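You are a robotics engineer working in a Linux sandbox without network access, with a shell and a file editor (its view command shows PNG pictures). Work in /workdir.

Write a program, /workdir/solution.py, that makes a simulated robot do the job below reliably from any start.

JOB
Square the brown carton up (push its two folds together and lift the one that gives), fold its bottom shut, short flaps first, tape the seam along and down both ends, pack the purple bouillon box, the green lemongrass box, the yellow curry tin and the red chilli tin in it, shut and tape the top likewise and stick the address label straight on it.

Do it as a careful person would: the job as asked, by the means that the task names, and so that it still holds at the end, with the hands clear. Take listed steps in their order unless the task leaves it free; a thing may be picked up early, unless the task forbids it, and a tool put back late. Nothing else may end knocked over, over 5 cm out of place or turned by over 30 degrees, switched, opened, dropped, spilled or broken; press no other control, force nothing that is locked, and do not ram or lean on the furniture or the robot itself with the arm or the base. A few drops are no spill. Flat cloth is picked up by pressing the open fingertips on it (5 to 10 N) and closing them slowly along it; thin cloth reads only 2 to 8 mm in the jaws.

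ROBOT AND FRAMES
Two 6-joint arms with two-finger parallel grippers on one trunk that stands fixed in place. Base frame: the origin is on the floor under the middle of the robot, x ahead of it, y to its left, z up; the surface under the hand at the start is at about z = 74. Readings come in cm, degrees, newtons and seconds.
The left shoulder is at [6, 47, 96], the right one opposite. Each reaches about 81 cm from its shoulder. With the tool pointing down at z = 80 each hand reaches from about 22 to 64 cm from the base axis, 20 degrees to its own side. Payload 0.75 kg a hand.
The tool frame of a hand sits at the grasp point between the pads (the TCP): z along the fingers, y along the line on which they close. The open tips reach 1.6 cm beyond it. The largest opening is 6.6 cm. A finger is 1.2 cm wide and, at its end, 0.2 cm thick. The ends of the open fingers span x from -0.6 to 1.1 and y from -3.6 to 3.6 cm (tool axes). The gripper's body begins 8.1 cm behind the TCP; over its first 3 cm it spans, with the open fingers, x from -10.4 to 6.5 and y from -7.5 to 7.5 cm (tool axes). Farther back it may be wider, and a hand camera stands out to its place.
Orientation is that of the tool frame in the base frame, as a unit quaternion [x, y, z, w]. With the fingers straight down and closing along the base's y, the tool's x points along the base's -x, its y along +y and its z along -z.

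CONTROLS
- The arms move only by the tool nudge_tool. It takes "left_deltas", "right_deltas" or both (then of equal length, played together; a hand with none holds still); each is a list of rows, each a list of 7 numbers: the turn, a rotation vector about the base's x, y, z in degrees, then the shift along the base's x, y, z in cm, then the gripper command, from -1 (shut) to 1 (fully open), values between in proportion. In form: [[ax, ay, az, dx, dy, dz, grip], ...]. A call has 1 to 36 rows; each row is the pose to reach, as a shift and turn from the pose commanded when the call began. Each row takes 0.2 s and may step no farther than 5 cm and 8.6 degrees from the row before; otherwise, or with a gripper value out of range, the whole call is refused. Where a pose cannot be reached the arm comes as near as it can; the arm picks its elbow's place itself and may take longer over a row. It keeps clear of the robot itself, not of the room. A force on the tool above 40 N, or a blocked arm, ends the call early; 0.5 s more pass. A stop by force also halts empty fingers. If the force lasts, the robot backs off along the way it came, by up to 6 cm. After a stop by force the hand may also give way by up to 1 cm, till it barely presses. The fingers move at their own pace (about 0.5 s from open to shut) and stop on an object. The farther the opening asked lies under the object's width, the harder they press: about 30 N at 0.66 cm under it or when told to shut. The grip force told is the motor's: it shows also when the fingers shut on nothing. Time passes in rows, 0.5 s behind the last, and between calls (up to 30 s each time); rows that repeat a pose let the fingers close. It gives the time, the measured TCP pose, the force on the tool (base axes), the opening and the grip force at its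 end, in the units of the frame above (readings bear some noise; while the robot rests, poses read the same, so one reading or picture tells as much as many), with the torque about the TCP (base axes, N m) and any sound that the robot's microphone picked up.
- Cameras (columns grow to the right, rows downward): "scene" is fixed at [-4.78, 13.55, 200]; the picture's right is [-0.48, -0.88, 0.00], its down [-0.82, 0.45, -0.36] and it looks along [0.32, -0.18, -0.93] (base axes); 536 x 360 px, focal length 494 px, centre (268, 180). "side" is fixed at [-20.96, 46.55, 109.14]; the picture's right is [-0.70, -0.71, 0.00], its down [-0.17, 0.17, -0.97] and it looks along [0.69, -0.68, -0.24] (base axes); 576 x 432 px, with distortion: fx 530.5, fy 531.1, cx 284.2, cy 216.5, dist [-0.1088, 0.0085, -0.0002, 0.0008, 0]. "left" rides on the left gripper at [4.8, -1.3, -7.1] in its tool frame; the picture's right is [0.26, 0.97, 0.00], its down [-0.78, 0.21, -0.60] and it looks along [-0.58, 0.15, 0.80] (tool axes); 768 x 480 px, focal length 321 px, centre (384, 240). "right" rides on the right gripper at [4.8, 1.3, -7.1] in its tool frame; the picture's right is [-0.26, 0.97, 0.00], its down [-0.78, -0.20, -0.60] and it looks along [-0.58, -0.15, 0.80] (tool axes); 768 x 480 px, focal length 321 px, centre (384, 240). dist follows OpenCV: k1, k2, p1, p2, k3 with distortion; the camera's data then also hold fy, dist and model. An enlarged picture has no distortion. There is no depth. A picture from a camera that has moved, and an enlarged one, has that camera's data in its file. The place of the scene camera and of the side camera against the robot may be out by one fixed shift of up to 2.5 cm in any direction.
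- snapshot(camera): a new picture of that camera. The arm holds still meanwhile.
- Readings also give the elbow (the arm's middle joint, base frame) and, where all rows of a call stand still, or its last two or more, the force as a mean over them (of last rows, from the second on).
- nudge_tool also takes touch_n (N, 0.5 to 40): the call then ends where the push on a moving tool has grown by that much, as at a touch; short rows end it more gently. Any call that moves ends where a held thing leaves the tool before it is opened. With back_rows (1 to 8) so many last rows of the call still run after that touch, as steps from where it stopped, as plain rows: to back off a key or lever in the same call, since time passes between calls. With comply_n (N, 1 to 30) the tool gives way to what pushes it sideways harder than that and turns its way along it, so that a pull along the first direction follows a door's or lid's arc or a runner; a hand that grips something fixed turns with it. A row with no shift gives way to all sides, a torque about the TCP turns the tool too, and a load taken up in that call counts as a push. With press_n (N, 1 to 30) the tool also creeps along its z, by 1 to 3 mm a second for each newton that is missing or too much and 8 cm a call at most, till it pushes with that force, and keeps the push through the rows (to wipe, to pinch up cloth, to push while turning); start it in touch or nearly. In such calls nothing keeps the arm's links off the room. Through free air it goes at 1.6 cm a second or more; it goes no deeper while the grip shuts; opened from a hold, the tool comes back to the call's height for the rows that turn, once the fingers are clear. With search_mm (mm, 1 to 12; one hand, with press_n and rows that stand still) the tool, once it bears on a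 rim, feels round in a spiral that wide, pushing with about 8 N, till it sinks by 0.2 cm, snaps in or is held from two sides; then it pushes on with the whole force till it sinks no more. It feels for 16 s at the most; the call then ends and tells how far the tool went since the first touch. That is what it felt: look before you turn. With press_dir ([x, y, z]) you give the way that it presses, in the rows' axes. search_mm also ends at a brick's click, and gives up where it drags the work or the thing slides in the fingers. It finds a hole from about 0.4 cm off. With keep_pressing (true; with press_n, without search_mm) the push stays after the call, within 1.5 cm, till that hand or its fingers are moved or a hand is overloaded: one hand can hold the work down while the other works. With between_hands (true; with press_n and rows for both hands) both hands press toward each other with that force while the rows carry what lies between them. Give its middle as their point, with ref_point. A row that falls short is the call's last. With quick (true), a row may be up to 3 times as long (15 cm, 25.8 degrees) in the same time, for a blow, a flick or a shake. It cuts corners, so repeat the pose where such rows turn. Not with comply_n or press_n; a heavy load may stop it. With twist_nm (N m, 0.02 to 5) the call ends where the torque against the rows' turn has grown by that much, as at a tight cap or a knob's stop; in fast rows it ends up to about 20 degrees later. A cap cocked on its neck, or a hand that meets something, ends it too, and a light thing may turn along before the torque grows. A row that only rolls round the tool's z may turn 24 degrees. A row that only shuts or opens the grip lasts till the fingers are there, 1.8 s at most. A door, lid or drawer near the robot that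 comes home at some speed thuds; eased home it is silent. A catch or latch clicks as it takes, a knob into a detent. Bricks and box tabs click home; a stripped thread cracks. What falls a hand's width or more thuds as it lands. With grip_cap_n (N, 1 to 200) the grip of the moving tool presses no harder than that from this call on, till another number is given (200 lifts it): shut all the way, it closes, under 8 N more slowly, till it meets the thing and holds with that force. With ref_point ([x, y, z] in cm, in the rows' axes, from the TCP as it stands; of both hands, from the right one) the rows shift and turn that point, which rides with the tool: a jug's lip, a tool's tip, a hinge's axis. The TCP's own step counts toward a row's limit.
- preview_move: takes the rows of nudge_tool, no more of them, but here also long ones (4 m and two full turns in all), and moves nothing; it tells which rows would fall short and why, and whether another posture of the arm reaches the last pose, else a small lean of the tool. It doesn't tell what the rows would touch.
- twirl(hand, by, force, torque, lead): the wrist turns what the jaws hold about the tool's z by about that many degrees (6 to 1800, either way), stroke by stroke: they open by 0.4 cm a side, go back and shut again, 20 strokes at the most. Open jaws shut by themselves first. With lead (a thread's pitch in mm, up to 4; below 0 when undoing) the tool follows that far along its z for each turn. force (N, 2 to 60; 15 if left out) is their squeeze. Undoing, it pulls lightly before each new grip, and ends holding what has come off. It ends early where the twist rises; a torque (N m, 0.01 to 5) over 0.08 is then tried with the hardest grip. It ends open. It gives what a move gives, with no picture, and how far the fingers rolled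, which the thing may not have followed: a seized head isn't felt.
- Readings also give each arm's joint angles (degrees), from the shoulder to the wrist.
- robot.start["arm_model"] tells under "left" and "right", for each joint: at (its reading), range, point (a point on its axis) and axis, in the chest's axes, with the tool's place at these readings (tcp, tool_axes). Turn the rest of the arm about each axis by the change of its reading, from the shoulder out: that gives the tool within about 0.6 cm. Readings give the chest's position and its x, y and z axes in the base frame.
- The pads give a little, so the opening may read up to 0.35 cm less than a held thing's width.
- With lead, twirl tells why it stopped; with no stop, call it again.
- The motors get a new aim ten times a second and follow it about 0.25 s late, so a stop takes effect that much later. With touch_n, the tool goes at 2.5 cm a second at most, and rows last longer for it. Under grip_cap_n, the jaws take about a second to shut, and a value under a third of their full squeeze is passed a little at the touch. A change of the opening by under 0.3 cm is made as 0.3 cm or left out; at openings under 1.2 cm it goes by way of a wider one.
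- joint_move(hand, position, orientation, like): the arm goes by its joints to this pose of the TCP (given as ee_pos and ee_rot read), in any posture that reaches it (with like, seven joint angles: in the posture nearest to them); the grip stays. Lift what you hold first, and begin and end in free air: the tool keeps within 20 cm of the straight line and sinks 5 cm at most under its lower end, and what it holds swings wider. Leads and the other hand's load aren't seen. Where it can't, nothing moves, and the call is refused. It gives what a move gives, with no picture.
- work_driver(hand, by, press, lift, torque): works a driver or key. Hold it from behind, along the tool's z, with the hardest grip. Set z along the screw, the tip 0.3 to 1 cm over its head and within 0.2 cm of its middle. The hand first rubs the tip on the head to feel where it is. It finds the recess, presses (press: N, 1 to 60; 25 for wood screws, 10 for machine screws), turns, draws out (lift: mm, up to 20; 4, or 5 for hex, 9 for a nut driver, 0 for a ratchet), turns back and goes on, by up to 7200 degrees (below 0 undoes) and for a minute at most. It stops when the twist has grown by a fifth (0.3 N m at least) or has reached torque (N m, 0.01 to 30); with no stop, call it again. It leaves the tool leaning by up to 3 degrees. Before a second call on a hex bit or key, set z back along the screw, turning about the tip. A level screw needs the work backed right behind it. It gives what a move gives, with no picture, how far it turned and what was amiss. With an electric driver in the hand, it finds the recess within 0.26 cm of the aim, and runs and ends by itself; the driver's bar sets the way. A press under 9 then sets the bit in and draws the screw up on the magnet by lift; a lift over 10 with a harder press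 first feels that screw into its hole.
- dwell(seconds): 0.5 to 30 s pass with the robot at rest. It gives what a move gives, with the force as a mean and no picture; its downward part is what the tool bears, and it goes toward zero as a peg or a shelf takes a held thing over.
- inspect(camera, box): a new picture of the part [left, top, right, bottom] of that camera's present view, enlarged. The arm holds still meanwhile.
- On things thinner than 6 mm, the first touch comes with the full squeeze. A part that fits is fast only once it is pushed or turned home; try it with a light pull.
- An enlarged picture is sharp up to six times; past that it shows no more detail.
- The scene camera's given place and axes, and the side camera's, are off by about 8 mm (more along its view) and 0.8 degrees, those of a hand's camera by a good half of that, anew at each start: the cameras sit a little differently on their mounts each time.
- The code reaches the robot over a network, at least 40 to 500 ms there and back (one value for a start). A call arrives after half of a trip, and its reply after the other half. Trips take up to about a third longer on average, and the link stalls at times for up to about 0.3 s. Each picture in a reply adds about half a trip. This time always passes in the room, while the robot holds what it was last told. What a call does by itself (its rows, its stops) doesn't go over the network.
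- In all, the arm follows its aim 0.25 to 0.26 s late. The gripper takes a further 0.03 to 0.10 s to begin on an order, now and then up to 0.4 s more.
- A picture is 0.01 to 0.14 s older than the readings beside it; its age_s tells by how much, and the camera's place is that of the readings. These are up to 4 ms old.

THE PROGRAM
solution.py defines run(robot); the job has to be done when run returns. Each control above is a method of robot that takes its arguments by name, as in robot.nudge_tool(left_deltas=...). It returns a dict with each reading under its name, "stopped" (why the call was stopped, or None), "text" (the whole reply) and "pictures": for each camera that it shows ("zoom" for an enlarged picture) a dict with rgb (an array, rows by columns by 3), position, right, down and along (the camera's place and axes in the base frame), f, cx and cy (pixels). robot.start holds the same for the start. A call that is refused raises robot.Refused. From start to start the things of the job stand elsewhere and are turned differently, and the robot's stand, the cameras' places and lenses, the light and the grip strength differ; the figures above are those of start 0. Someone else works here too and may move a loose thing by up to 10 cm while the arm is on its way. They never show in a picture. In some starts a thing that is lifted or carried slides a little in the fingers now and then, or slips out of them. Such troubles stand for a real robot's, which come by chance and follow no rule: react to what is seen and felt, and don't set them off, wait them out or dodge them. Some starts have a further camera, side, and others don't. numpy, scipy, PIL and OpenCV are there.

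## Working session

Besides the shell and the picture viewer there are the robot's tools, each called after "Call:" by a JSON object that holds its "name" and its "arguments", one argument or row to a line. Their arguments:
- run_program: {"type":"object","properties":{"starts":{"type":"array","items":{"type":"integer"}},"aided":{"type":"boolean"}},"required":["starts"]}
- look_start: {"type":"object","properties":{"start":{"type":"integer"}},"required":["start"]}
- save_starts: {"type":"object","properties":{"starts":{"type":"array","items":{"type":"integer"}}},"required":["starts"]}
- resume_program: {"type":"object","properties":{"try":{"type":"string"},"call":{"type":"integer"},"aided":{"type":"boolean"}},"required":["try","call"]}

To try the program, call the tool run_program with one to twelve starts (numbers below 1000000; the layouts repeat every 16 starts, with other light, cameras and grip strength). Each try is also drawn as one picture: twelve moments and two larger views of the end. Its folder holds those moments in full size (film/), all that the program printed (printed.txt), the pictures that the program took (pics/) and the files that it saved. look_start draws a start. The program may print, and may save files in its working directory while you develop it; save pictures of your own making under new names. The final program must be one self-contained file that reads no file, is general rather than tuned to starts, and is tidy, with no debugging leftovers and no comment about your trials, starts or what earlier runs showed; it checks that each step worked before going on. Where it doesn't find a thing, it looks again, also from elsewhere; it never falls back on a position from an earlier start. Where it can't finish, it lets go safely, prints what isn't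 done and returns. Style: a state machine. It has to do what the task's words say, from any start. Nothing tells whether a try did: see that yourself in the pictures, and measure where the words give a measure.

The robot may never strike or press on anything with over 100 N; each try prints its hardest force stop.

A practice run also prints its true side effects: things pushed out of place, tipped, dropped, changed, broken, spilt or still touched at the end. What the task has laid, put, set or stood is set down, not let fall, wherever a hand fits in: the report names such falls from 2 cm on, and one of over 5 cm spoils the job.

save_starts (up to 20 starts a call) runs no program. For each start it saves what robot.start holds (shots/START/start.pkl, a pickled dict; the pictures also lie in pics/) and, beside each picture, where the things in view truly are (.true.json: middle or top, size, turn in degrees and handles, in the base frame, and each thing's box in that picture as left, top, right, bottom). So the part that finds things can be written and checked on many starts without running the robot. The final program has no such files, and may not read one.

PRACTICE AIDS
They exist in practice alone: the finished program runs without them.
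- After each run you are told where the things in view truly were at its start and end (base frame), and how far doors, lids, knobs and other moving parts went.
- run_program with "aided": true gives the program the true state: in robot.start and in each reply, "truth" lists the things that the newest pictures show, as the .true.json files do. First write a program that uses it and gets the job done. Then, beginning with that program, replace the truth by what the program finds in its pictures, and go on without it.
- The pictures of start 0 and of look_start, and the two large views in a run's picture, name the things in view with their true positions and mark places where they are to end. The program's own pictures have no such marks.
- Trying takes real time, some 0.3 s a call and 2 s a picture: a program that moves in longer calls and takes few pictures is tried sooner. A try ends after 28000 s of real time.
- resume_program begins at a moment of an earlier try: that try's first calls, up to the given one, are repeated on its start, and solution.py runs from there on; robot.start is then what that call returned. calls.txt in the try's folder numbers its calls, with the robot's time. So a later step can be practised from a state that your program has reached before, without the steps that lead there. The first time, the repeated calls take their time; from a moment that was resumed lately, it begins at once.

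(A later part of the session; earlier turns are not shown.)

View /workdir/tmp/m.png

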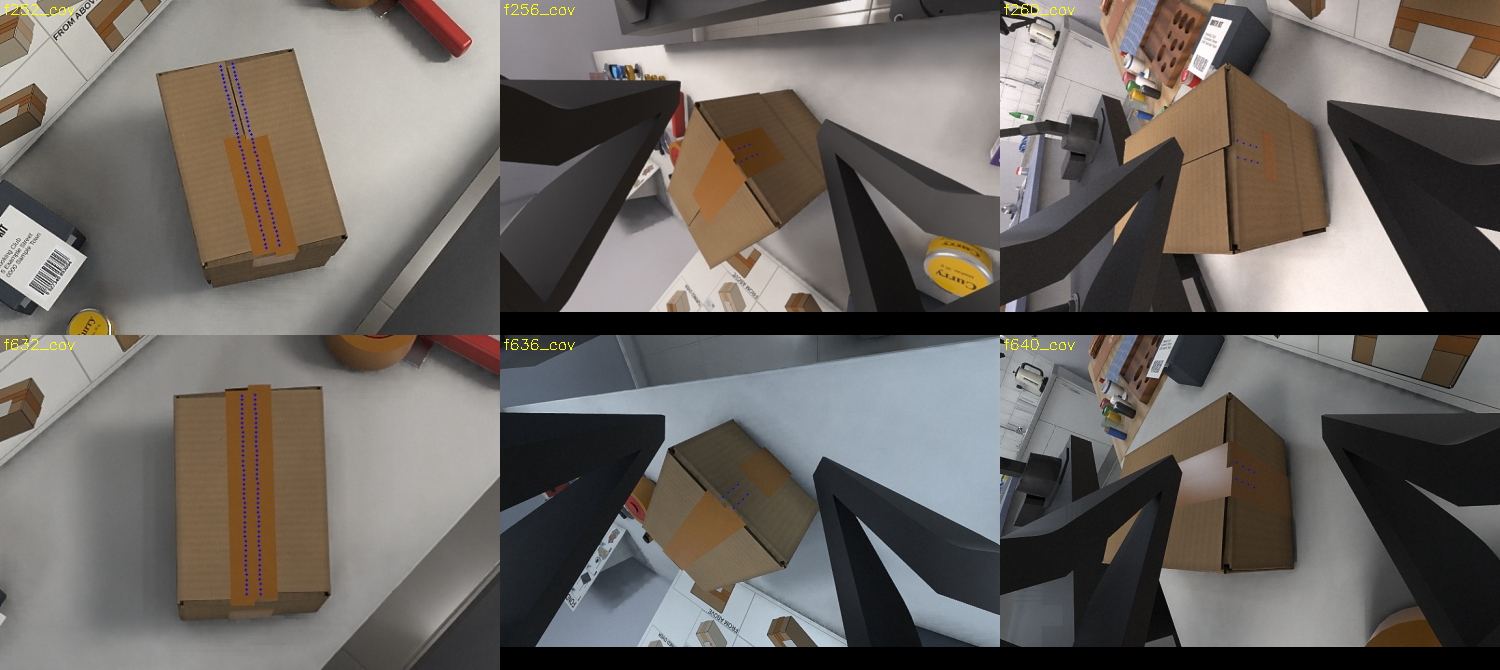

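```bash
cd /workdir && wc -l src/*.py && ls runs | tail -20
```

```text
  163 src/p1_geometry.py
  335 src/p2_arms.py
  270 src/p3_vision.py
  217 src/p4_things.py
  209 src/p5_bench.py
  749 src/p6_job.py
 1943 total
079_start17
080_start17
081_start17
082_start17
083_start17
084_start17
085_start17
086_start17
087_start17
088_start17
089_start17
090_start17
091_start24
092_start24
093_start32
093_start34
093_start35
093_start36
093_start38
093_start39
```

```bash
cd /workdir && cat src/p6_job.py
```

```text
# ------------------------------------------------------------------- the job

TASKS = ('square the carton', 'fold its bottom', 'tape its bottom', 'pack the goods', 'fold its top', 'tape its top', 'stick the label on')
PINCH_U, SCOOP_TILT, SCOOP_DEPTH, TUBE, BENT = 13.0, 50, 2.3, 25.2, 7
TAPE_PUSH, TAPE_TAIL = 8.5, 4.7


class Job(Bench):
    """Each state is a method that does one step, checks it and names the next state."""

    # Where to go on after trouble in a state, if not in the same one.
    AFTER_TROUBLE = dict(calibrate='survey', stand_up='make_room', square='make_room', long_flaps='short_flaps',
                         fetch_gun='hold_shut', tape='hold_shut', return_gun='check_tape', check_tape='hold_shut')

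    def __init__(self, robot):
        super().__init__(robot)
        self.done, self.depth, self.gun_home, self.gun_grip, self.sag = 0, None, None, None, None

    def run(self, state='survey'):
        troubles = []
        while state:
            try:
                state = getattr(self, state)()
            except (Trouble, self.hands.robot.Refused) as trouble:
                print(f'{state}: {trouble}')
                troubles.append((state, self.done, len(self.packed)))
                self.let_go()
                if troubles.count(troubles[-1]) > 4 or len(troubles) > 20:
                    print('Not done: ' + ', '.join(TASKS[self.done:]) + '.')
                    return
                state = self.AFTER_TROUBLE.get(state, state)
        print('The carton is packed, taped and labelled.')

    def let_go(self):
        """Put down what is held, open the hands and take them away; each part is tried whatever the others do."""
        def clear(arm):
            arm.held = np.zeros((0, 3))
            arm.goal = arm.pose
            arm.grip(min(OPEN, arm.width + 2.5), grip_cap_n=200)
            if self.hands.room(arm, arm.q) < 3:
                back = shifted(arm.goal, -4 * arm.goal[:3, 2])
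                arm.move([back, shifted(back, Z * 6)], cm=1.5, loaded=True)
        put_back, self.put_back = self.put_back, None
        for step in [put_back] * bool(put_back) + [lambda: clear(self.right), lambda: clear(self.left),
                                                   lambda: self.park(self.right), lambda: self.park(self.left)]:
            try:
                step()
            except (Trouble, self.hands.robot.Refused) as trouble:
                print(f'while letting go: {trouble}')

    # Looking round

    def survey(self):
        self.eyes.forget()
        self.hands.obstacles = {'unseen': [block(np.eye(4), (19, 85), (-100, 100), (0, 84))]}
        self.park(self.left, self.right)
        for view in self.views(self.flat.region, self.hands.arms):
            place = self.flat.seek(view)
            if place is not None:
                self.eyes.errors[30:] = place
                if self.eyes.calibrate(view if view.arm else self.eyes.scene(at(on_table(*place), FLAT_CARTON), 9), FLAT_CARTON):
                    return 'calibrate'
        raise Trouble('did not find the flat carton')

    def calibrate(self):
        """Picture the carton from widely different postures, which shows each joint's offset."""
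        middle, rng = at(on_table(*self.eyes.errors[30:]), (7.5, 0, 0)), self.hands.rng
        for arm in self.hands.arms:
            postures = []
            while len(postures) < 40:
                eye = middle + rng.uniform((max(-24, 21 - middle[0]), -25, 22), (14, 25, 38)) + Y * 8 * arm.sign
                T = arm.look_pose(eye, middle + rng.normal(0, (4, 4, 0)), heading(rng.uniform(0, 360)) + Z * rng.uniform(-0.3, 0.5))
                postures += [q for q in arm.postures(T) if arm.margin(q) > 8 and abs(q[3]) < 120 and self.hands.room(arm, q) > 5][:1]
            spread, chosen = np.array(postures) * (1, 1, 1, 0.6, 1, 0.3), [0]
            while len(chosen) < 9:
                chosen.append(int(np.linalg.norm(spread[:, None] - spread[chosen], axis=2).min(1).argmax()))
            fitted = 0
            while chosen:
                k = min(chosen, key=lambda k: np.abs(postures[k] - arm.q).sum())
                chosen.remove(k)
                arm.travel(postures[k])
                self.hands.call('dwell', seconds=0.5)
                fitted += self.eyes.calibrate(self.eyes.hand(arm), FLAT_CARTON)
            self.park(arm)
            if fitted < 6:
                raise Trouble(f'the {arm.side} camera\'s pictures of the carton do not agree')
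        return 'take_stock'

    def take_stock(self):
        for things in ([self.flat], self.goods + [self.label], [self.gun]):
            self.locate(things, self.hands.arms)
        del self.hands.obstacles['unseen']
        self.edge = min(thing.points[:, 0].min() for thing in self.goods + [self.flat])
        self.work = V(np.clip(self.edge + 11.5, 40, 41), -14.5, -46)
        return 'make_room'

    # Squaring the carton

    @staticmethod
    def scoop_pose(T, v, z):
        return T @ tip_pose(aim(tilt(Y, SCOOP_TILT), X), V(PINCH_U, v, z), 3.5)

    @staticmethod
    def raising(T, table, *stages):
        """Tool poses under the carton's near edge, by its angle, by how far its far edge has slid on and by the opening."""
        return [T @ pose(aim(tilt(Y, min(SCOOP_TILT, 92 - BENT - a)), X), V(PINCH_U, 12.7 + slid, table + 0.5) - TUBE * V(0, cosd(a), -sind(a)))
                @ pose(p=(0, -width / 2, SCOOP_DEPTH - TIP)) for a, slid, width in stages]

    def scoop_path(self, T):
        return [self.scoop_pose(T, -13.8, z) for z in (8, 0)] + self.raising(T, 0, (5, 0, OPEN), (45, 1, 0), (90, -13, 0))

    def holding_down(self, T, blocks):
        """The left hand's way down onto the flat carton, as near to the right hand as it reaches, or None."""
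        for x, y in ((3, -2), (1, -3), (-1, -4), (-3, -4)):
            p = at(T, (x, y, 1.2))
            for lean in (25, 35, 44):
                path = [tip_pose(aim(tilt((p - self.left.shoulder) * (1, 1, 0), lean), -Z), p + Z * z) for z in (7, 0)]
                if self.hands.allows(self.left, path, blocks, OPEN):
                    return path
        return None

    def sweep(self, place):
        """Places that the flat carton passes on its way to a new one."""
        return [place_of(blend(self.flat.posed(self.flat.place) @ pose(p=7.5 * X), on_table(*place) @ pose(p=7.5 * X), t) @ pose(p=-7.5 * X))
                for t in np.linspace(0, 1, 5)]

    def in_the_way(self, blocks):
        return [good for good in self.goods if distance(blocks, at(good.pose, good.hull)).min() < 0.4]

    def scoop_place(self):
        """The nearest place of the flat carton at which the right hand has room to scoop it up."""
        rim = grid(*self.flat.extents[0][:2], (1, 1), 9)[::9]
        fixed, now = self.gun.blocks() + self.label.blocks(), at(self.flat.pose, rim)
        low, high = np.minimum(now.min(0), (0, -49, 0)), np.maximum(now.max(0), (63, 20, 99))
        room = min(0.8, distance(fixed, now).min() - 0.05)
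        moves = [(np.hypot(x, y) + 0.3 * abs(a), x, y, a) for x in np.arange(-9, 18, 1.5) for y in np.arange(-12, 13, 1.5) for a in range(-24, 41, 4)]
        best = None
        for cost, x, y, a in sorted(moves):
            if best and cost > best[0]:
                break
            middle = at(self.flat.pose, 7.5 * X) + (x, y, 0)
            place = place_of(pose(turn(Z, self.flat.place[2] + a), middle) @ pose(p=-7.5 * X))
            T, spare = on_table(*place), 0.9 * (cost > 0)
            start = self.scoop_pose(T, -13.8, 0)
            hand = at(start, self.right.shapes[-1])
            if min(start[0, 3] - self.edge + 1.5, distance(FURNITURE[1:], hand).min() + 0.3, distance(fixed, hand).min() - 0.5) < spare:
                continue
            if self.right.plan(self.scoop_path(T))[0] < 5 + spare * 3 or not self.holding_down(shifted(T, -Y * spare), fixed):
                continue
            way = self.sweep(place)
            swept = np.vstack([at(on_table(*p), rim) for p in way])
            if distance(fixed, swept).min() > room and (swept >= low - 0.1).all() and (swept <= high + 0.1).all():
                blocks = [b for p in way[1:] if cost > 0 for b in self.flat.blocks(p)] + [block(T, (2, 22), (-28, -12), (0, 5))]
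                cost += 7 * len(self.in_the_way(blocks))
                if not best or cost < best[0]:
                    best = cost, place, blocks
        if not best:
            raise Trouble('no room to pick the carton up')
        return best[1:]

    def make_room(self):
        """Clear the goods from where the carton is worked on, and draw it to where it can be picked up."""
        self.park(self.left, self.right)
        self.locate([self.flat] + self.goods, self.hands.arms)
        place, needed = self.scoop_place()
        needed += [block(on_table(*self.work), (-15, 15), (-15, 15), (0, 18), 15)]
        blocking = self.in_the_way(needed) or [good for good in self.goods if not self.gettable(good, good.place)]
        if blocking:
            if not any(self.move_aside(good, needed) for good in blocking):
                raise Trouble('no free place for the goods')
            return 'make_room'
        if norm(place - self.flat.place) < 0.1:
            return 'stand_up'
        arm, old = self.right, self.flat.place
        away = bearing(at(self.flat.pose, 7.5 * X) - arm.shoulder) - old[2]
        K = tip_pose(aim(tilt(heading(away), 15), -heading(away)), V(7.5, 0, 1.0))
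        arm.grip(OPEN, hold=0)
        arm.goto([shifted(self.flat.pose @ K, Z * 6), on_table(*place) @ K])
        self.sight(self.flat, arm)
        arm.move(shifted(self.flat.pose @ K, Z * 1.0))
        arm.feel(-Z, 3)
        sink = arm.goal[2, 3] - (self.flat.pose @ K)[2, 3] - 0.3
        arm.move([shifted(on_table(*p) @ K, Z * sink) for p in self.sweep(place)], cm=1, deg=3, loaded=True)
        arm.shift(Z * 7, loaded=True)
        self.park(arm)
        self.locate([self.flat], self.hands.arms)
        if norm(self.flat.place - place) > 0.7 * norm(old - place) + 0.7:
            raise Trouble('the carton did not follow the hand')
        return 'make_room'

    def stand_up(self):
        """While the left hand holds the carton down, slide a finger under its back flap; raise it on its far edge and grip it."""
        left, arm = self.hands.arms
        self.hands.move({}, {left: OPEN, arm: OPEN}, hold=0)
        arm.goto(self.scoop_path(self.flat.pose))
        self.sight(self.flat, arm)
        hold = self.holding_down(self.flat.pose, self.hands.blocks(['carton']))
        if not hold:
            raise Trouble('no place to hold the carton down')
        left.goto(hold)
        left.move(shifted(hold[1], Z * 0.8), cm=2)
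        left.feel(-Z, 3.5)
        press = -Z * 2.3 + unit((left.shoulder - left.tip) * (1, 1, 0)) * 1.3
        left.shift(press, cm=0.8, loaded=True)
        self.sight(self.flat, arm)
        T = self.flat.pose
        arm.move(self.scoop_pose(T, -13.8, 0.8), cm=2)
        table = at(arm.feel(-Z, 3), (0, 3.5, TIP))[2] - TABLE
        scoop = lambda *steps: [self.scoop_pose(T, v, table + z) for v, z in steps]
        arm.move(scoop((-13.8, 0.25), (-11.8, 0.3)), cm=0.35, loaded=True)
        arm.move(scoop((-11.5, 1.8), (-10.7, 4.5)), cm=0.4, hold=10, loaded=True)
        arm.move(scoop((-11.3, 1.0), (-10.3, 0.7)), cm=0.7, loaded=True)
        if arm.lag @ T[:3, 1] > 0.9:
            raise Trouble('the finger did not get under the flap')
        left.move([shifted(left.goal, -1.3 * press), shifted(left.goal, Z * 10 - press)], cm=1.5, loaded=True)
        self.park(left)
        stages = [(a, a / 45, np.interp(a, (10, 33, 37), (OPEN, 1.3, 0))) for a in np.linspace(6, 39, 18)]
        stages += stages[-1:] * 3
        arm.play(self.raising(T, table, *stages), [width for *_, width in stages], loaded=True)
        if not 0.06 < arm.width < 0.55:
            raise Trouble('the back flap is not between the fingers')
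        rise = self.raising(T, table, (55, -2, 0), (70, -7, 0), (90, -13, 0))
        arm.move([shifted(R, Z * z) for R, z in zip(rise, (1, 2.5, 2.5))], cm=2, loaded=True, carrying=True)
        arm.shift(Z * (TABLE + TUBE - 1.5 - arm.tip[2]), cm=0.7, loaded=True)
        arm.grip(1.4)
        arm.shift(-Z * 2.3, cm=0.6, loaded=True)
        arm.grip(0, hold=2)
        if arm.width < 0.06:
            raise Trouble('missed the flap')
        self.depth = TABLE + TUBE - arm.tip[2]
        del self.hands.obstacles['carton']
        return 'square'

    def square(self):
        """With the carton in the air, push its left fold round until the creases stay square; then set it down."""
        left, right = self.hands.arms
        tip_level = TABLE + TUBE - self.depth
        back = pose(turn(Z, -45), (43, -11, TABLE + 7))
        held = lambda T: T @ tip_pose(aim(tilt(-Y, BENT), X), V(0, (FLAP - self.depth) * sind(BENT), tip_level - TABLE))
        right.move([shifted(blend(right.goal, held(back), 0.15), Z * 5), held(back)], carrying=True)
        self.hands.obstacles['carton'] = [block(back, (-25, 14), (-1.5, 1.5), (0, TUBE))]

        def post(angle, off=0.0):
            along, out = -heading(angle), heading(angle + 90)
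            pointing = -60 + 0.45 * (wrap(bearing(-out) - 45) + 60)
            return tip_pose(aim(heading(pointing), -Z), at(back, -9 * X + 11 * along + (0.4 + off) * out + Z * (TUBE - 9)))
        left.grip(0, hold=0)
        left.goto([shifted(post(0, 8), Z * 6), post(0, 6)] + [post(a) for a in range(0, 140, 20)])
        left.move([post(0, 6), post(0, 1)])
        self.box, first = Box((0, 0, -45), 88, False), 0
        for _ in range(3):
            left.move([post(a) for a in np.linspace(first, 152, 12)], cm=2, hold=5, loaded=True)
            left.move([post(a) for a in np.linspace(152, 85, 6)[1:]] + [post(80, 3)], loaded=True)
            first = 80
        left.move(post(80, 8))
        down = on_table(*self.work) @ pose(p=(-2, 7.68, 0))
        self.hands.move({left: shifted(left.goal, V(-3, 14, 4)), right: held(down)}, cm=1.5, loaded=True)
        right.grip(4)
        right.move(down @ tip_pose(aim(tilt(Y, 20), X), Z * (TUBE + 3)), loaded=True)
        self.box = Box(self.work, 88, False)
        self.note(self.box)
        self.park(left, right)
        self.see_box()
        if abs(self.box.state[3] - 90) > 9:
            raise Trouble('the carton is not square')
        self.done = 1
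        return 'short_flaps'

    # Folding

    def pinch_flap(self, arm, k, x, leans, goal=None, angles=()):
        """Take hold of a flap in a way that lets the hand carry the carton to a goal and turn the flap to the angles.
        Gives the tool's pose in the hinge's frame as a function of the flap's angle."""
        hinge, a0 = self.box.hinge(k), self.box.flaps[k]
        then = hinge if goal is None else on_table(*goal) @ inv(self.box.pose) @ hinge
        path = lambda how: ([hinge @ flap_pinch(a0, *how, r, x) for r in (10.5, 5.3)]
                            + [then @ flap_pinch(a, *how, 5.3, x) for a in (a0, *angles)])
< truncated lines 280-457 >
...(views, 'tape', model, [V(0, 0, 0, 0, a, 0) for a in (sorted(range(-24, 25, 2), key=abs) if wide else [0])])
        fit = Fit(views, 'tape', model, start, (0.6, 0.3, 0.6, 1.5, 3, 1.5), 16)
        if fit.share < 0.25 or fit.count < 30:
            raise Trouble('cannot see how the gun hangs')
        self.gun_grip = inv(nudged(fit.x, np.zeros(3)) @ G)
        self.right.held = at(inv(self.gun_grip), GUN_TAPE.reshape(-1, 3)[::3])

    def roll(self, *waypoints, borne=False, cm=0.6, deg=3):
        """Move the roller through places given as for with_gun; unless the carton bears it, note the arm's sag."""
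        self.right.move([shifted(self.with_gun(*w), Z * self.sag) for w in waypoints], cm=cm, deg=deg, loaded=True, carrying=True)
        if not borne:
            self.sag = self.right.lag[2]

    def bear(self, x, z, lean):
        """Press the roller on an end wall until the wrist feels enough to make the tape stick; gives the push."""
        arm, way, axis = self.right, -np.sign(x), self.box.pose[:3, 1]
        self.roll((x - way, z, lean), cm=1)
        free, push = arm.moment @ axis, TAPE_PUSH
        for _ in range(3):
            self.roll((x, z, lean, way * push), cm=0.8)
            felt = way * (arm.moment @ axis - free) / (arm.pose[2, 3] - TABLE - self.box.top - z)
            LOG('    felt', felt, 'push', push, 'lag', self.box.pose[:3, :3].T @ arm.lag)
            if felt > TAPE_PUSH - 0.8:
                break
            push += 1
        return way * push

    def tape(self):
        """Roll the tape up the right wall, along the seam and down the left wall, then tip the blade into it."""
        left, right = self.hands.arms
        top, end = self.box.pose @ pose(p=Z * self.box.top), 11 + BOARD + 1.2
        left.shift(-Z * 1.2, cm=1, loaded=True)
        self.roll((end + 2.5, -4, -30), cm=1.5)
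        push = self.bear(end, -TAPE_TAIL, -30)
        self.roll((end, -2, -30, push))
        self.roll((end, 0.3, -30, push), (end - 0.5, 2.5, -15), (10, 2.2, 5), borne=True, deg=4)
        self.roll((10, -1, 5), (1, -1, 5), borne=True)
        brace = lambda camera, y, z: top @ tip_pose(aim(tilt(V(0.45, -1, 0), 52), camera * V(1, 0.45, 0)), V(-4, y, z), camera * OPEN / 2)
        way = lambda camera: [brace(camera, 11, 7), brace(camera, 8, 2.5), brace(camera, 5.3, 1.2), brace(camera, 5.8, -3.3)]
        left.move([shifted(left.goal, Z * 8), shifted(left.goal, top[:3, :3] @ V(-4, 6, 11))], OPEN, cm=1.5, loaded=True)
        camera = left.choose((1, -1), way)
        left.goto(way(camera))
        left.move(way(camera)[1:], cm=1.2, loaded=True)
        self.roll((-10.2, -1, 8), (-10.2, 1.8, 8), borne=True)
        self.roll((-end - 0.5, 1.8, 58), (-end - 1, -0.8, 58), cm=2, deg=5)
        self.roll((-end, -0.8, 58, 7), (-end - 1, -1, 58), borne=True, cm=0.8)
        push = self.bear(-end, -2.4, 58)
        self.roll((-end, -TAPE_TAIL, 58, push))
        for lean in (40, 32, 24, 16):
            self.roll((-end, -TAPE_TAIL, lean, push / 2), borne=True)
            if 'snap' in self.hands.heard:
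                break
        else:
            raise Trouble('the blade did not cut the tape')
        self.roll((-14.5, -4.5, 35), (-15, 2.5, 42), cm=1.5, deg=6)
        left.move(way(camera)[2::-1], loaded=True)
        return 'return_gun'

    def lay_gun(self):
        """Set the gun's nose on the table where it lay, and lower the handle."""
        arm, home = self.right, self.gun_home
        if arm.width < 1.4:
            raise Trouble('the gun has slipped from the hand')
        x = at(inv(self.box.pose), at(arm.pose @ inv(self.gun_grip), ROLLER))[0]
        out = min(4, 46 - norm((home[:3, 3] - arm.shoulder)[:2]))
        lay = [shifted(home, home[:3, 0] * s + Z * (z - 3)) for s, z in
               ((out, 26), (out, 19.5), (out - 3.4, 16.3), (out - 6.5, 12), ((out - 6.5) / 2, 7.3), (0, 3.2))]
        over = [self.with_gun(max(x, -11), 4, 25 * (x < 0)), self.with_gun(max(x, 0), 4, 0), self.with_gun(14, 4, 0)]
        arm.move(over + self.gun_lift(home)[-2:2:-1] + lay[:1], deg=8, loaded=True, carrying=True)
        arm.move(lay[1:], cm=1.5, loaded=True, carrying=True)
        arm.held = np.zeros((0, 3))
        arm.grip(OPEN)
        arm.shift(Z * 11, loaded=True)
        self.gun.place = place_of(home @ pose(np.diag([1, -1, -1]), HANDLE * (-1, 1, 0)))
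        self.note(self.gun)

    def return_gun(self):
        self.park(self.left)
        self.put_back = None
        self.lay_gun()
        self.park(self.right)
        self.locate([self.gun], [self.right])
        return 'check_tape'

    def check_tape(self):
        box = self.box
        self.see_box()
        seam = at(box.pose, [(x, y, box.top) for x in np.arange(-10.5, 11, 0.5) for y in (-0.7, 0.7)])
        aside = box.pose[:3, 1] * 4.7
        shares = [coverage(self.eyes.scene(box.points), seam, aside)]
        self.hands.move({}, {arm: OPEN for arm in self.hands.arms}, hold=0)
        for arm in self.hands.arms:
            end = at(box.pose, [(-11.35 * arm.sign, y, box.top - z) for z in (0.8, 1.6, 2.4, 3.2) for y in (-0.7, 0.7)])
            sides = [box.pose[:3, :3] @ V(-x * arm.sign, y, 14) for x in (11, 16) for y in (-6, 0, 6)]
            shares.append(coverage(self.peek(arm, end.mean(0), sides), end, aside))
            self.park(arm)
        if None in shares or shares[0] < 0.93 or min(shares) < 0.85:
            raise Trouble('the tape does not cover the seam and both ends')
        self.done = 6 if box.upright else 3
        return 'stick_label' if box.upright else 'turn_over'

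    def hold_shut(self):
        """After trouble with the taping: press the long flaps down again for another strip."""
        box, left = self.box, self.left
        self.see_box()
        press = lambda x, z: box.pose @ tip_pose(aim(tilt(X, 45), -X), V(x, 0, box.top + z))
        left.grip(OPEN, hold=0)
        left.goto([press(-5, 8), press(-6.3, -3)])
        left.move([press(-5, 0.5), press(-6.3, -3)], cm=1, hold=3, loaded=True)
        self.check_shut()
        self.see_box(left)
        return 'fetch_gun'

    # Turning over and packing

    def turn_over(self):
        """Clasp two opposite edges, roll the carton over about the line between the hands and set it down."""
        box, corner = self.box, V(11.35 - 3.3 * sind(40), 3.3 * cosd(40) - 7.85, 0)
        spot, last = V(self.work[0], self.work[1] + 1.5), -88
        self.see_box()

        def clasp(arm, middle, line, roll, pitch, press):
            B = pose(turn(heading(line), roll) @ turn(Z, line - bearing(corner)), middle)
            inward = arm.sign * heading(-40)
            R = B[:3, :3] @ aim(inward, Z)
            return tip_pose(turn(np.cross(Z, R[:, 2]), 90 - pitch) @ R, at(B, -arm.sign * corner + inward * press))

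        def legs(way):
            a, b, c = at(box.pose, Z * 11.5), V(43, -8, TABLE + 23), V(*spot, TABLE + 6.4)
            line = box.state[2] + bearing(corner)
            return [[(a + Z * 5, line, 0, 50, -5.5), (a, line, 0, 50, -4.5)], [(a, line, 0, 50, 1.3)],
                    [(a + Z * 5, line, 0, 50, 1.3), (b, -85, 0, 90, 1.6)], [(b, -85, way * r, 90, 1.6) for r in range(30, 181, 30)],
                    [(c + Z * 7, last, 180, 50, 1.3), (c, last, 180, 50, 1.3)],
                    [(c, last, 180, 50, -1), (c + Z * 2, last, 180, 48, -4.5), (c + Z * 8, last, 180, 48, -7)]]
        path = lambda arm, way: [clasp(arm, *x) for leg in legs(way) for x in leg]
        way = max((1, -1), key=lambda way: min(arm.plan(path(arm, way))[0] for arm in self.hands.arms))
        self.hands.move({}, {arm: OPEN for arm in self.hands.arms}, hold=0)
        for arm in self.hands.arms:
            arm.goto(path(arm, way))
        self.see_box(*self.hands.arms)
        for k, (leg, cm) in enumerate(zip(legs(way), (2, 1, 2, 2, 1.5, 1.5))):
            self.hands.move({arm: [clasp(arm, *x) for x in leg] for arm in self.hands.arms}, cm=cm, deg=6, loaded=k > 0)
        self.box = Box((*spot, last + bearing(corner)), 90, True)
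        self.note(self.box)
        return 'open_top'

    def open_top(self):
        """Bend the long flaps outward, so that the hand fits in."""
        left, right = self.hands.arms
        box = self.box
        self.park(left, right)
        self.see_box()
        self.centre_box()
        pinches = {right: (FRONT, self.pinch_flap(right, FRONT, 3, (-30, -15, 0, 15, 30), angles=(-55,))),
                   left: (BACK, self.pinch_flap(left, BACK, 5, (45,), angles=(-55,)))}
        flare = lambda angles, r=5.3, **how: self.hands.move(
            {arm: [box.hinge(k) @ shifted(pinch(a, r), Y * min(0, a + 20) / 15 * (arm is left)) for a in angles]
             for arm, (k, pinch) in pinches.items()}, loaded=True, **how)
        flare((-20, -37, -55), deg=5, hold=6)
        flare((-37, -24))
        self.hands.move({}, {left: 4, right: 4}, loaded=True)
        flare((-24,), 12.5)
        box.flaps[[FRONT, BACK]] = -24
        self.note(box)
        self.park(left, right)
        self.see_box()
        if box.flaps[[FRONT, BACK]].max() > -14:
            raise Trouble('the top does not stay open')
        return 'pack'

    def packing_path(self, good, K, facing, roll):
        """Tool poses down into the carton: the boxes lie side by side in its middle, clear of the short flaps' swing,
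        and each tin stands on a box. The hand rolls to reach a side while its body stays between the flaps."""
        under = next((g for g in self.packed if g.row == good.row), None) if good.round else None
        x, y = at(inv(self.box.pose), under.pose[:3, 3])[:2] * (1, good.row) if under else (0, 3.25)
        path = []
        for z, share in ((19.5 - good.level, 0), (8, 0), (4, 1), (0, 1)):
            T = pose(turn(X, roll * good.row * share) @ turn(Z, facing - bearing(K[:3, 0])))
            foot = V(np.clip(x, -0.5, 0.5), np.clip(y, 3, 4) * good.row * share, good.level + z - at(T, good.hull)[:, 2].min())
            path.append(self.box.pose @ shifted(T, foot) @ K)
        return path

    def pack(self):
        arm, box, good = self.right, self.box, self.loose[0]
        self.park(self.left, self.right)
        self.see_box()
        if self.find_inside(good, arm, glance=True):
            return 'pack' if self.loose else 'short_flaps'
        self.locate(self.loose, self.hands.arms)
        grasps = list(self.packing_grasps(good, good.place))
        if not grasps:
            self.bring_in_reach(good)
            return 'pack'
        K = arm.choose(grasps, lambda K: [good.pose @ K])
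        self.take(good, arm, K)
        good.level = self.floor_for(good)

        def worth(how):
            path = self.packing_path(good, K, *how)
            hand = np.vstack([at(T, arm.shapes[round(good.width + 1)]) for T in dense(path, 1.5)])
            return min(distance(box.shell(), hand).min(), 1.5) - how[1] / 40 + min(arm.plan(path)[0], 5)
        try:
            how = max([(facing, roll) for facing in (0, 180) for roll in range(4, 21, 2)], key=worth)
            arm.goto(self.packing_path(good, K, *how))
            self.check_grip(good, arm)
            self.see_box(arm)
            path = self.packing_path(good, K, *how)
            arm.move(path[0])
            arm.settle(path[0], 1)
            path = [shifted(T, arm.lag) for T in path]
            arm.move(path[1], cm=2, carrying=True)
            arm.move(path[2:], cm=1.2, loaded=True, carrying=True)
        finally:
            good.level = 0.0
        self.release(good, arm)
        arm.move(path[2::-1], cm=2, loaded=True)
        if not self.find_inside(good, arm):
            raise Trouble(f'the {good.name} is not in the carton')
        return 'pack' if self.loose else 'short_flaps'

    def floor_for(self, good):
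        return 2 * BOARD + sum(g.height for g in self.packed if g.row == good.row)

    def find_inside(self, good, arm, glance=False):
        """Look into the carton for a good; one that is found there counts as packed."""
        x, y = self.box.state[:2]
        target = V(x, y, TABLE + 3)
        view = self.eyes.scene(self.box.points) if glance else self.peek(arm, target, [Z * 31 + heading(a) * 2 for a in (0, 180)])
        good.level = self.floor_for(good)
        place = good.seek(view, (x - 10, x + 10, y - 10, y + 10))
        if place is None or (np.abs(at(inv(self.box.pose), V(*place[:2], 0))[:2]) > (10, 6.5)).any():
            good.level = 0.0
            return False
        good.place = place
        good.fit([view], place)
        self.hands.obstacles.pop(good.name, None)
        self.packed.append(good)
        self.done = 3 if self.loose else 4
        return True

    # The label

    def stick_label(self):
        """Draw the label off its feeder, lay it along the back flap and dab it down with the other hand."""
        left, right = self.hands.arms
        box, label = self.box, self.label
        self.see_box()
        self.locate([label], self.hands.arms)
        flat_hand = aim(tilt(X, 65), -Y)
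        end = lambda x, z=0.0: label.pose @ tip_pose(flat_hand, V(x - 5.7, 0, 7.5 + z))
        left.grip(3.5, hold=0)
        left.goto([end(-5, 3), end(-3), end(1.3), end(-8, 15)])
        self.sight(label, left)
        left.move(end(-2.5))
        left.settle(end(-2.5), 1)
        left.shift(label.pose[:3, 0] * 3.8, cm=1)
        left.grip(0)
        left.move([end(-2, 1.5), end(-6, 6), end(-8, 15)], cm=0.9, loaded=True)
        top = lambda: box.pose @ pose(p=(0, 3, box.top))
        lay = lambda x, z: top() @ tip_pose(flat_hand, V(x, 0, z))
        dab = lambda x, z: top() @ tip_pose(aim(tilt(V(-1, 1, 0), 25), -Y), V(x, 0, z))
        right.grip(0, hold=0)
        right.goto([dab(11, 9), dab(3, 0), dab(-4, 0)])
        left.held = grid((-4, 4), (-7, 7), (2, 12), 3)
        left.goto([lay(-2.5, 13), lay(-4.4, 0.6)])
        self.see_box(right, needed=False)
        left.move(lay(-2.5, 11))
        left.move([lay(-2.5, 6.3), lay(-3.5, 4), lay(-4.4, 0.6)], cm=0.8, loaded=True)
        left.held = np.zeros((0, 3))
        right.move([dab(3.8, 3), dab(3.8, -0.6), dab(3.8, -0.6), dab(3.8, 1.5), dab(0, 1.5), dab(0, -0.6)], cm=1.2, loaded=True)
        left.grip(0.8)
        left.move(lay(-8, 1.2), cm=0.5, loaded=True)
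        left.move(lay(-14, 6))
        for x in (-2.5, -4.6):
            right.move([shifted(right.goal, Z * 2.1), dab(x, 1.5), dab(x, -0.6)], cm=1.2, loaded=True)
        right.shift(Z * 8, loaded=True)
        self.park(left, right)
        return 'check_label'

    def check_label(self):
        box, label = self.box, self.label
        self.see_box()
        label.level = box.top - 7.5
        if not label.fit([self.eyes.scene(box.points)], place_of(box.pose @ pose(p=3 * Y)), 2.0, 25):
            raise Trouble('the label is not on the carton')
        if abs(wrap(label.place[2] - box.state[2])) > 6:
            raise Trouble('the label is askew')
        self.done = 7
        return None


def run(robot):
    Job(robot).run()
```

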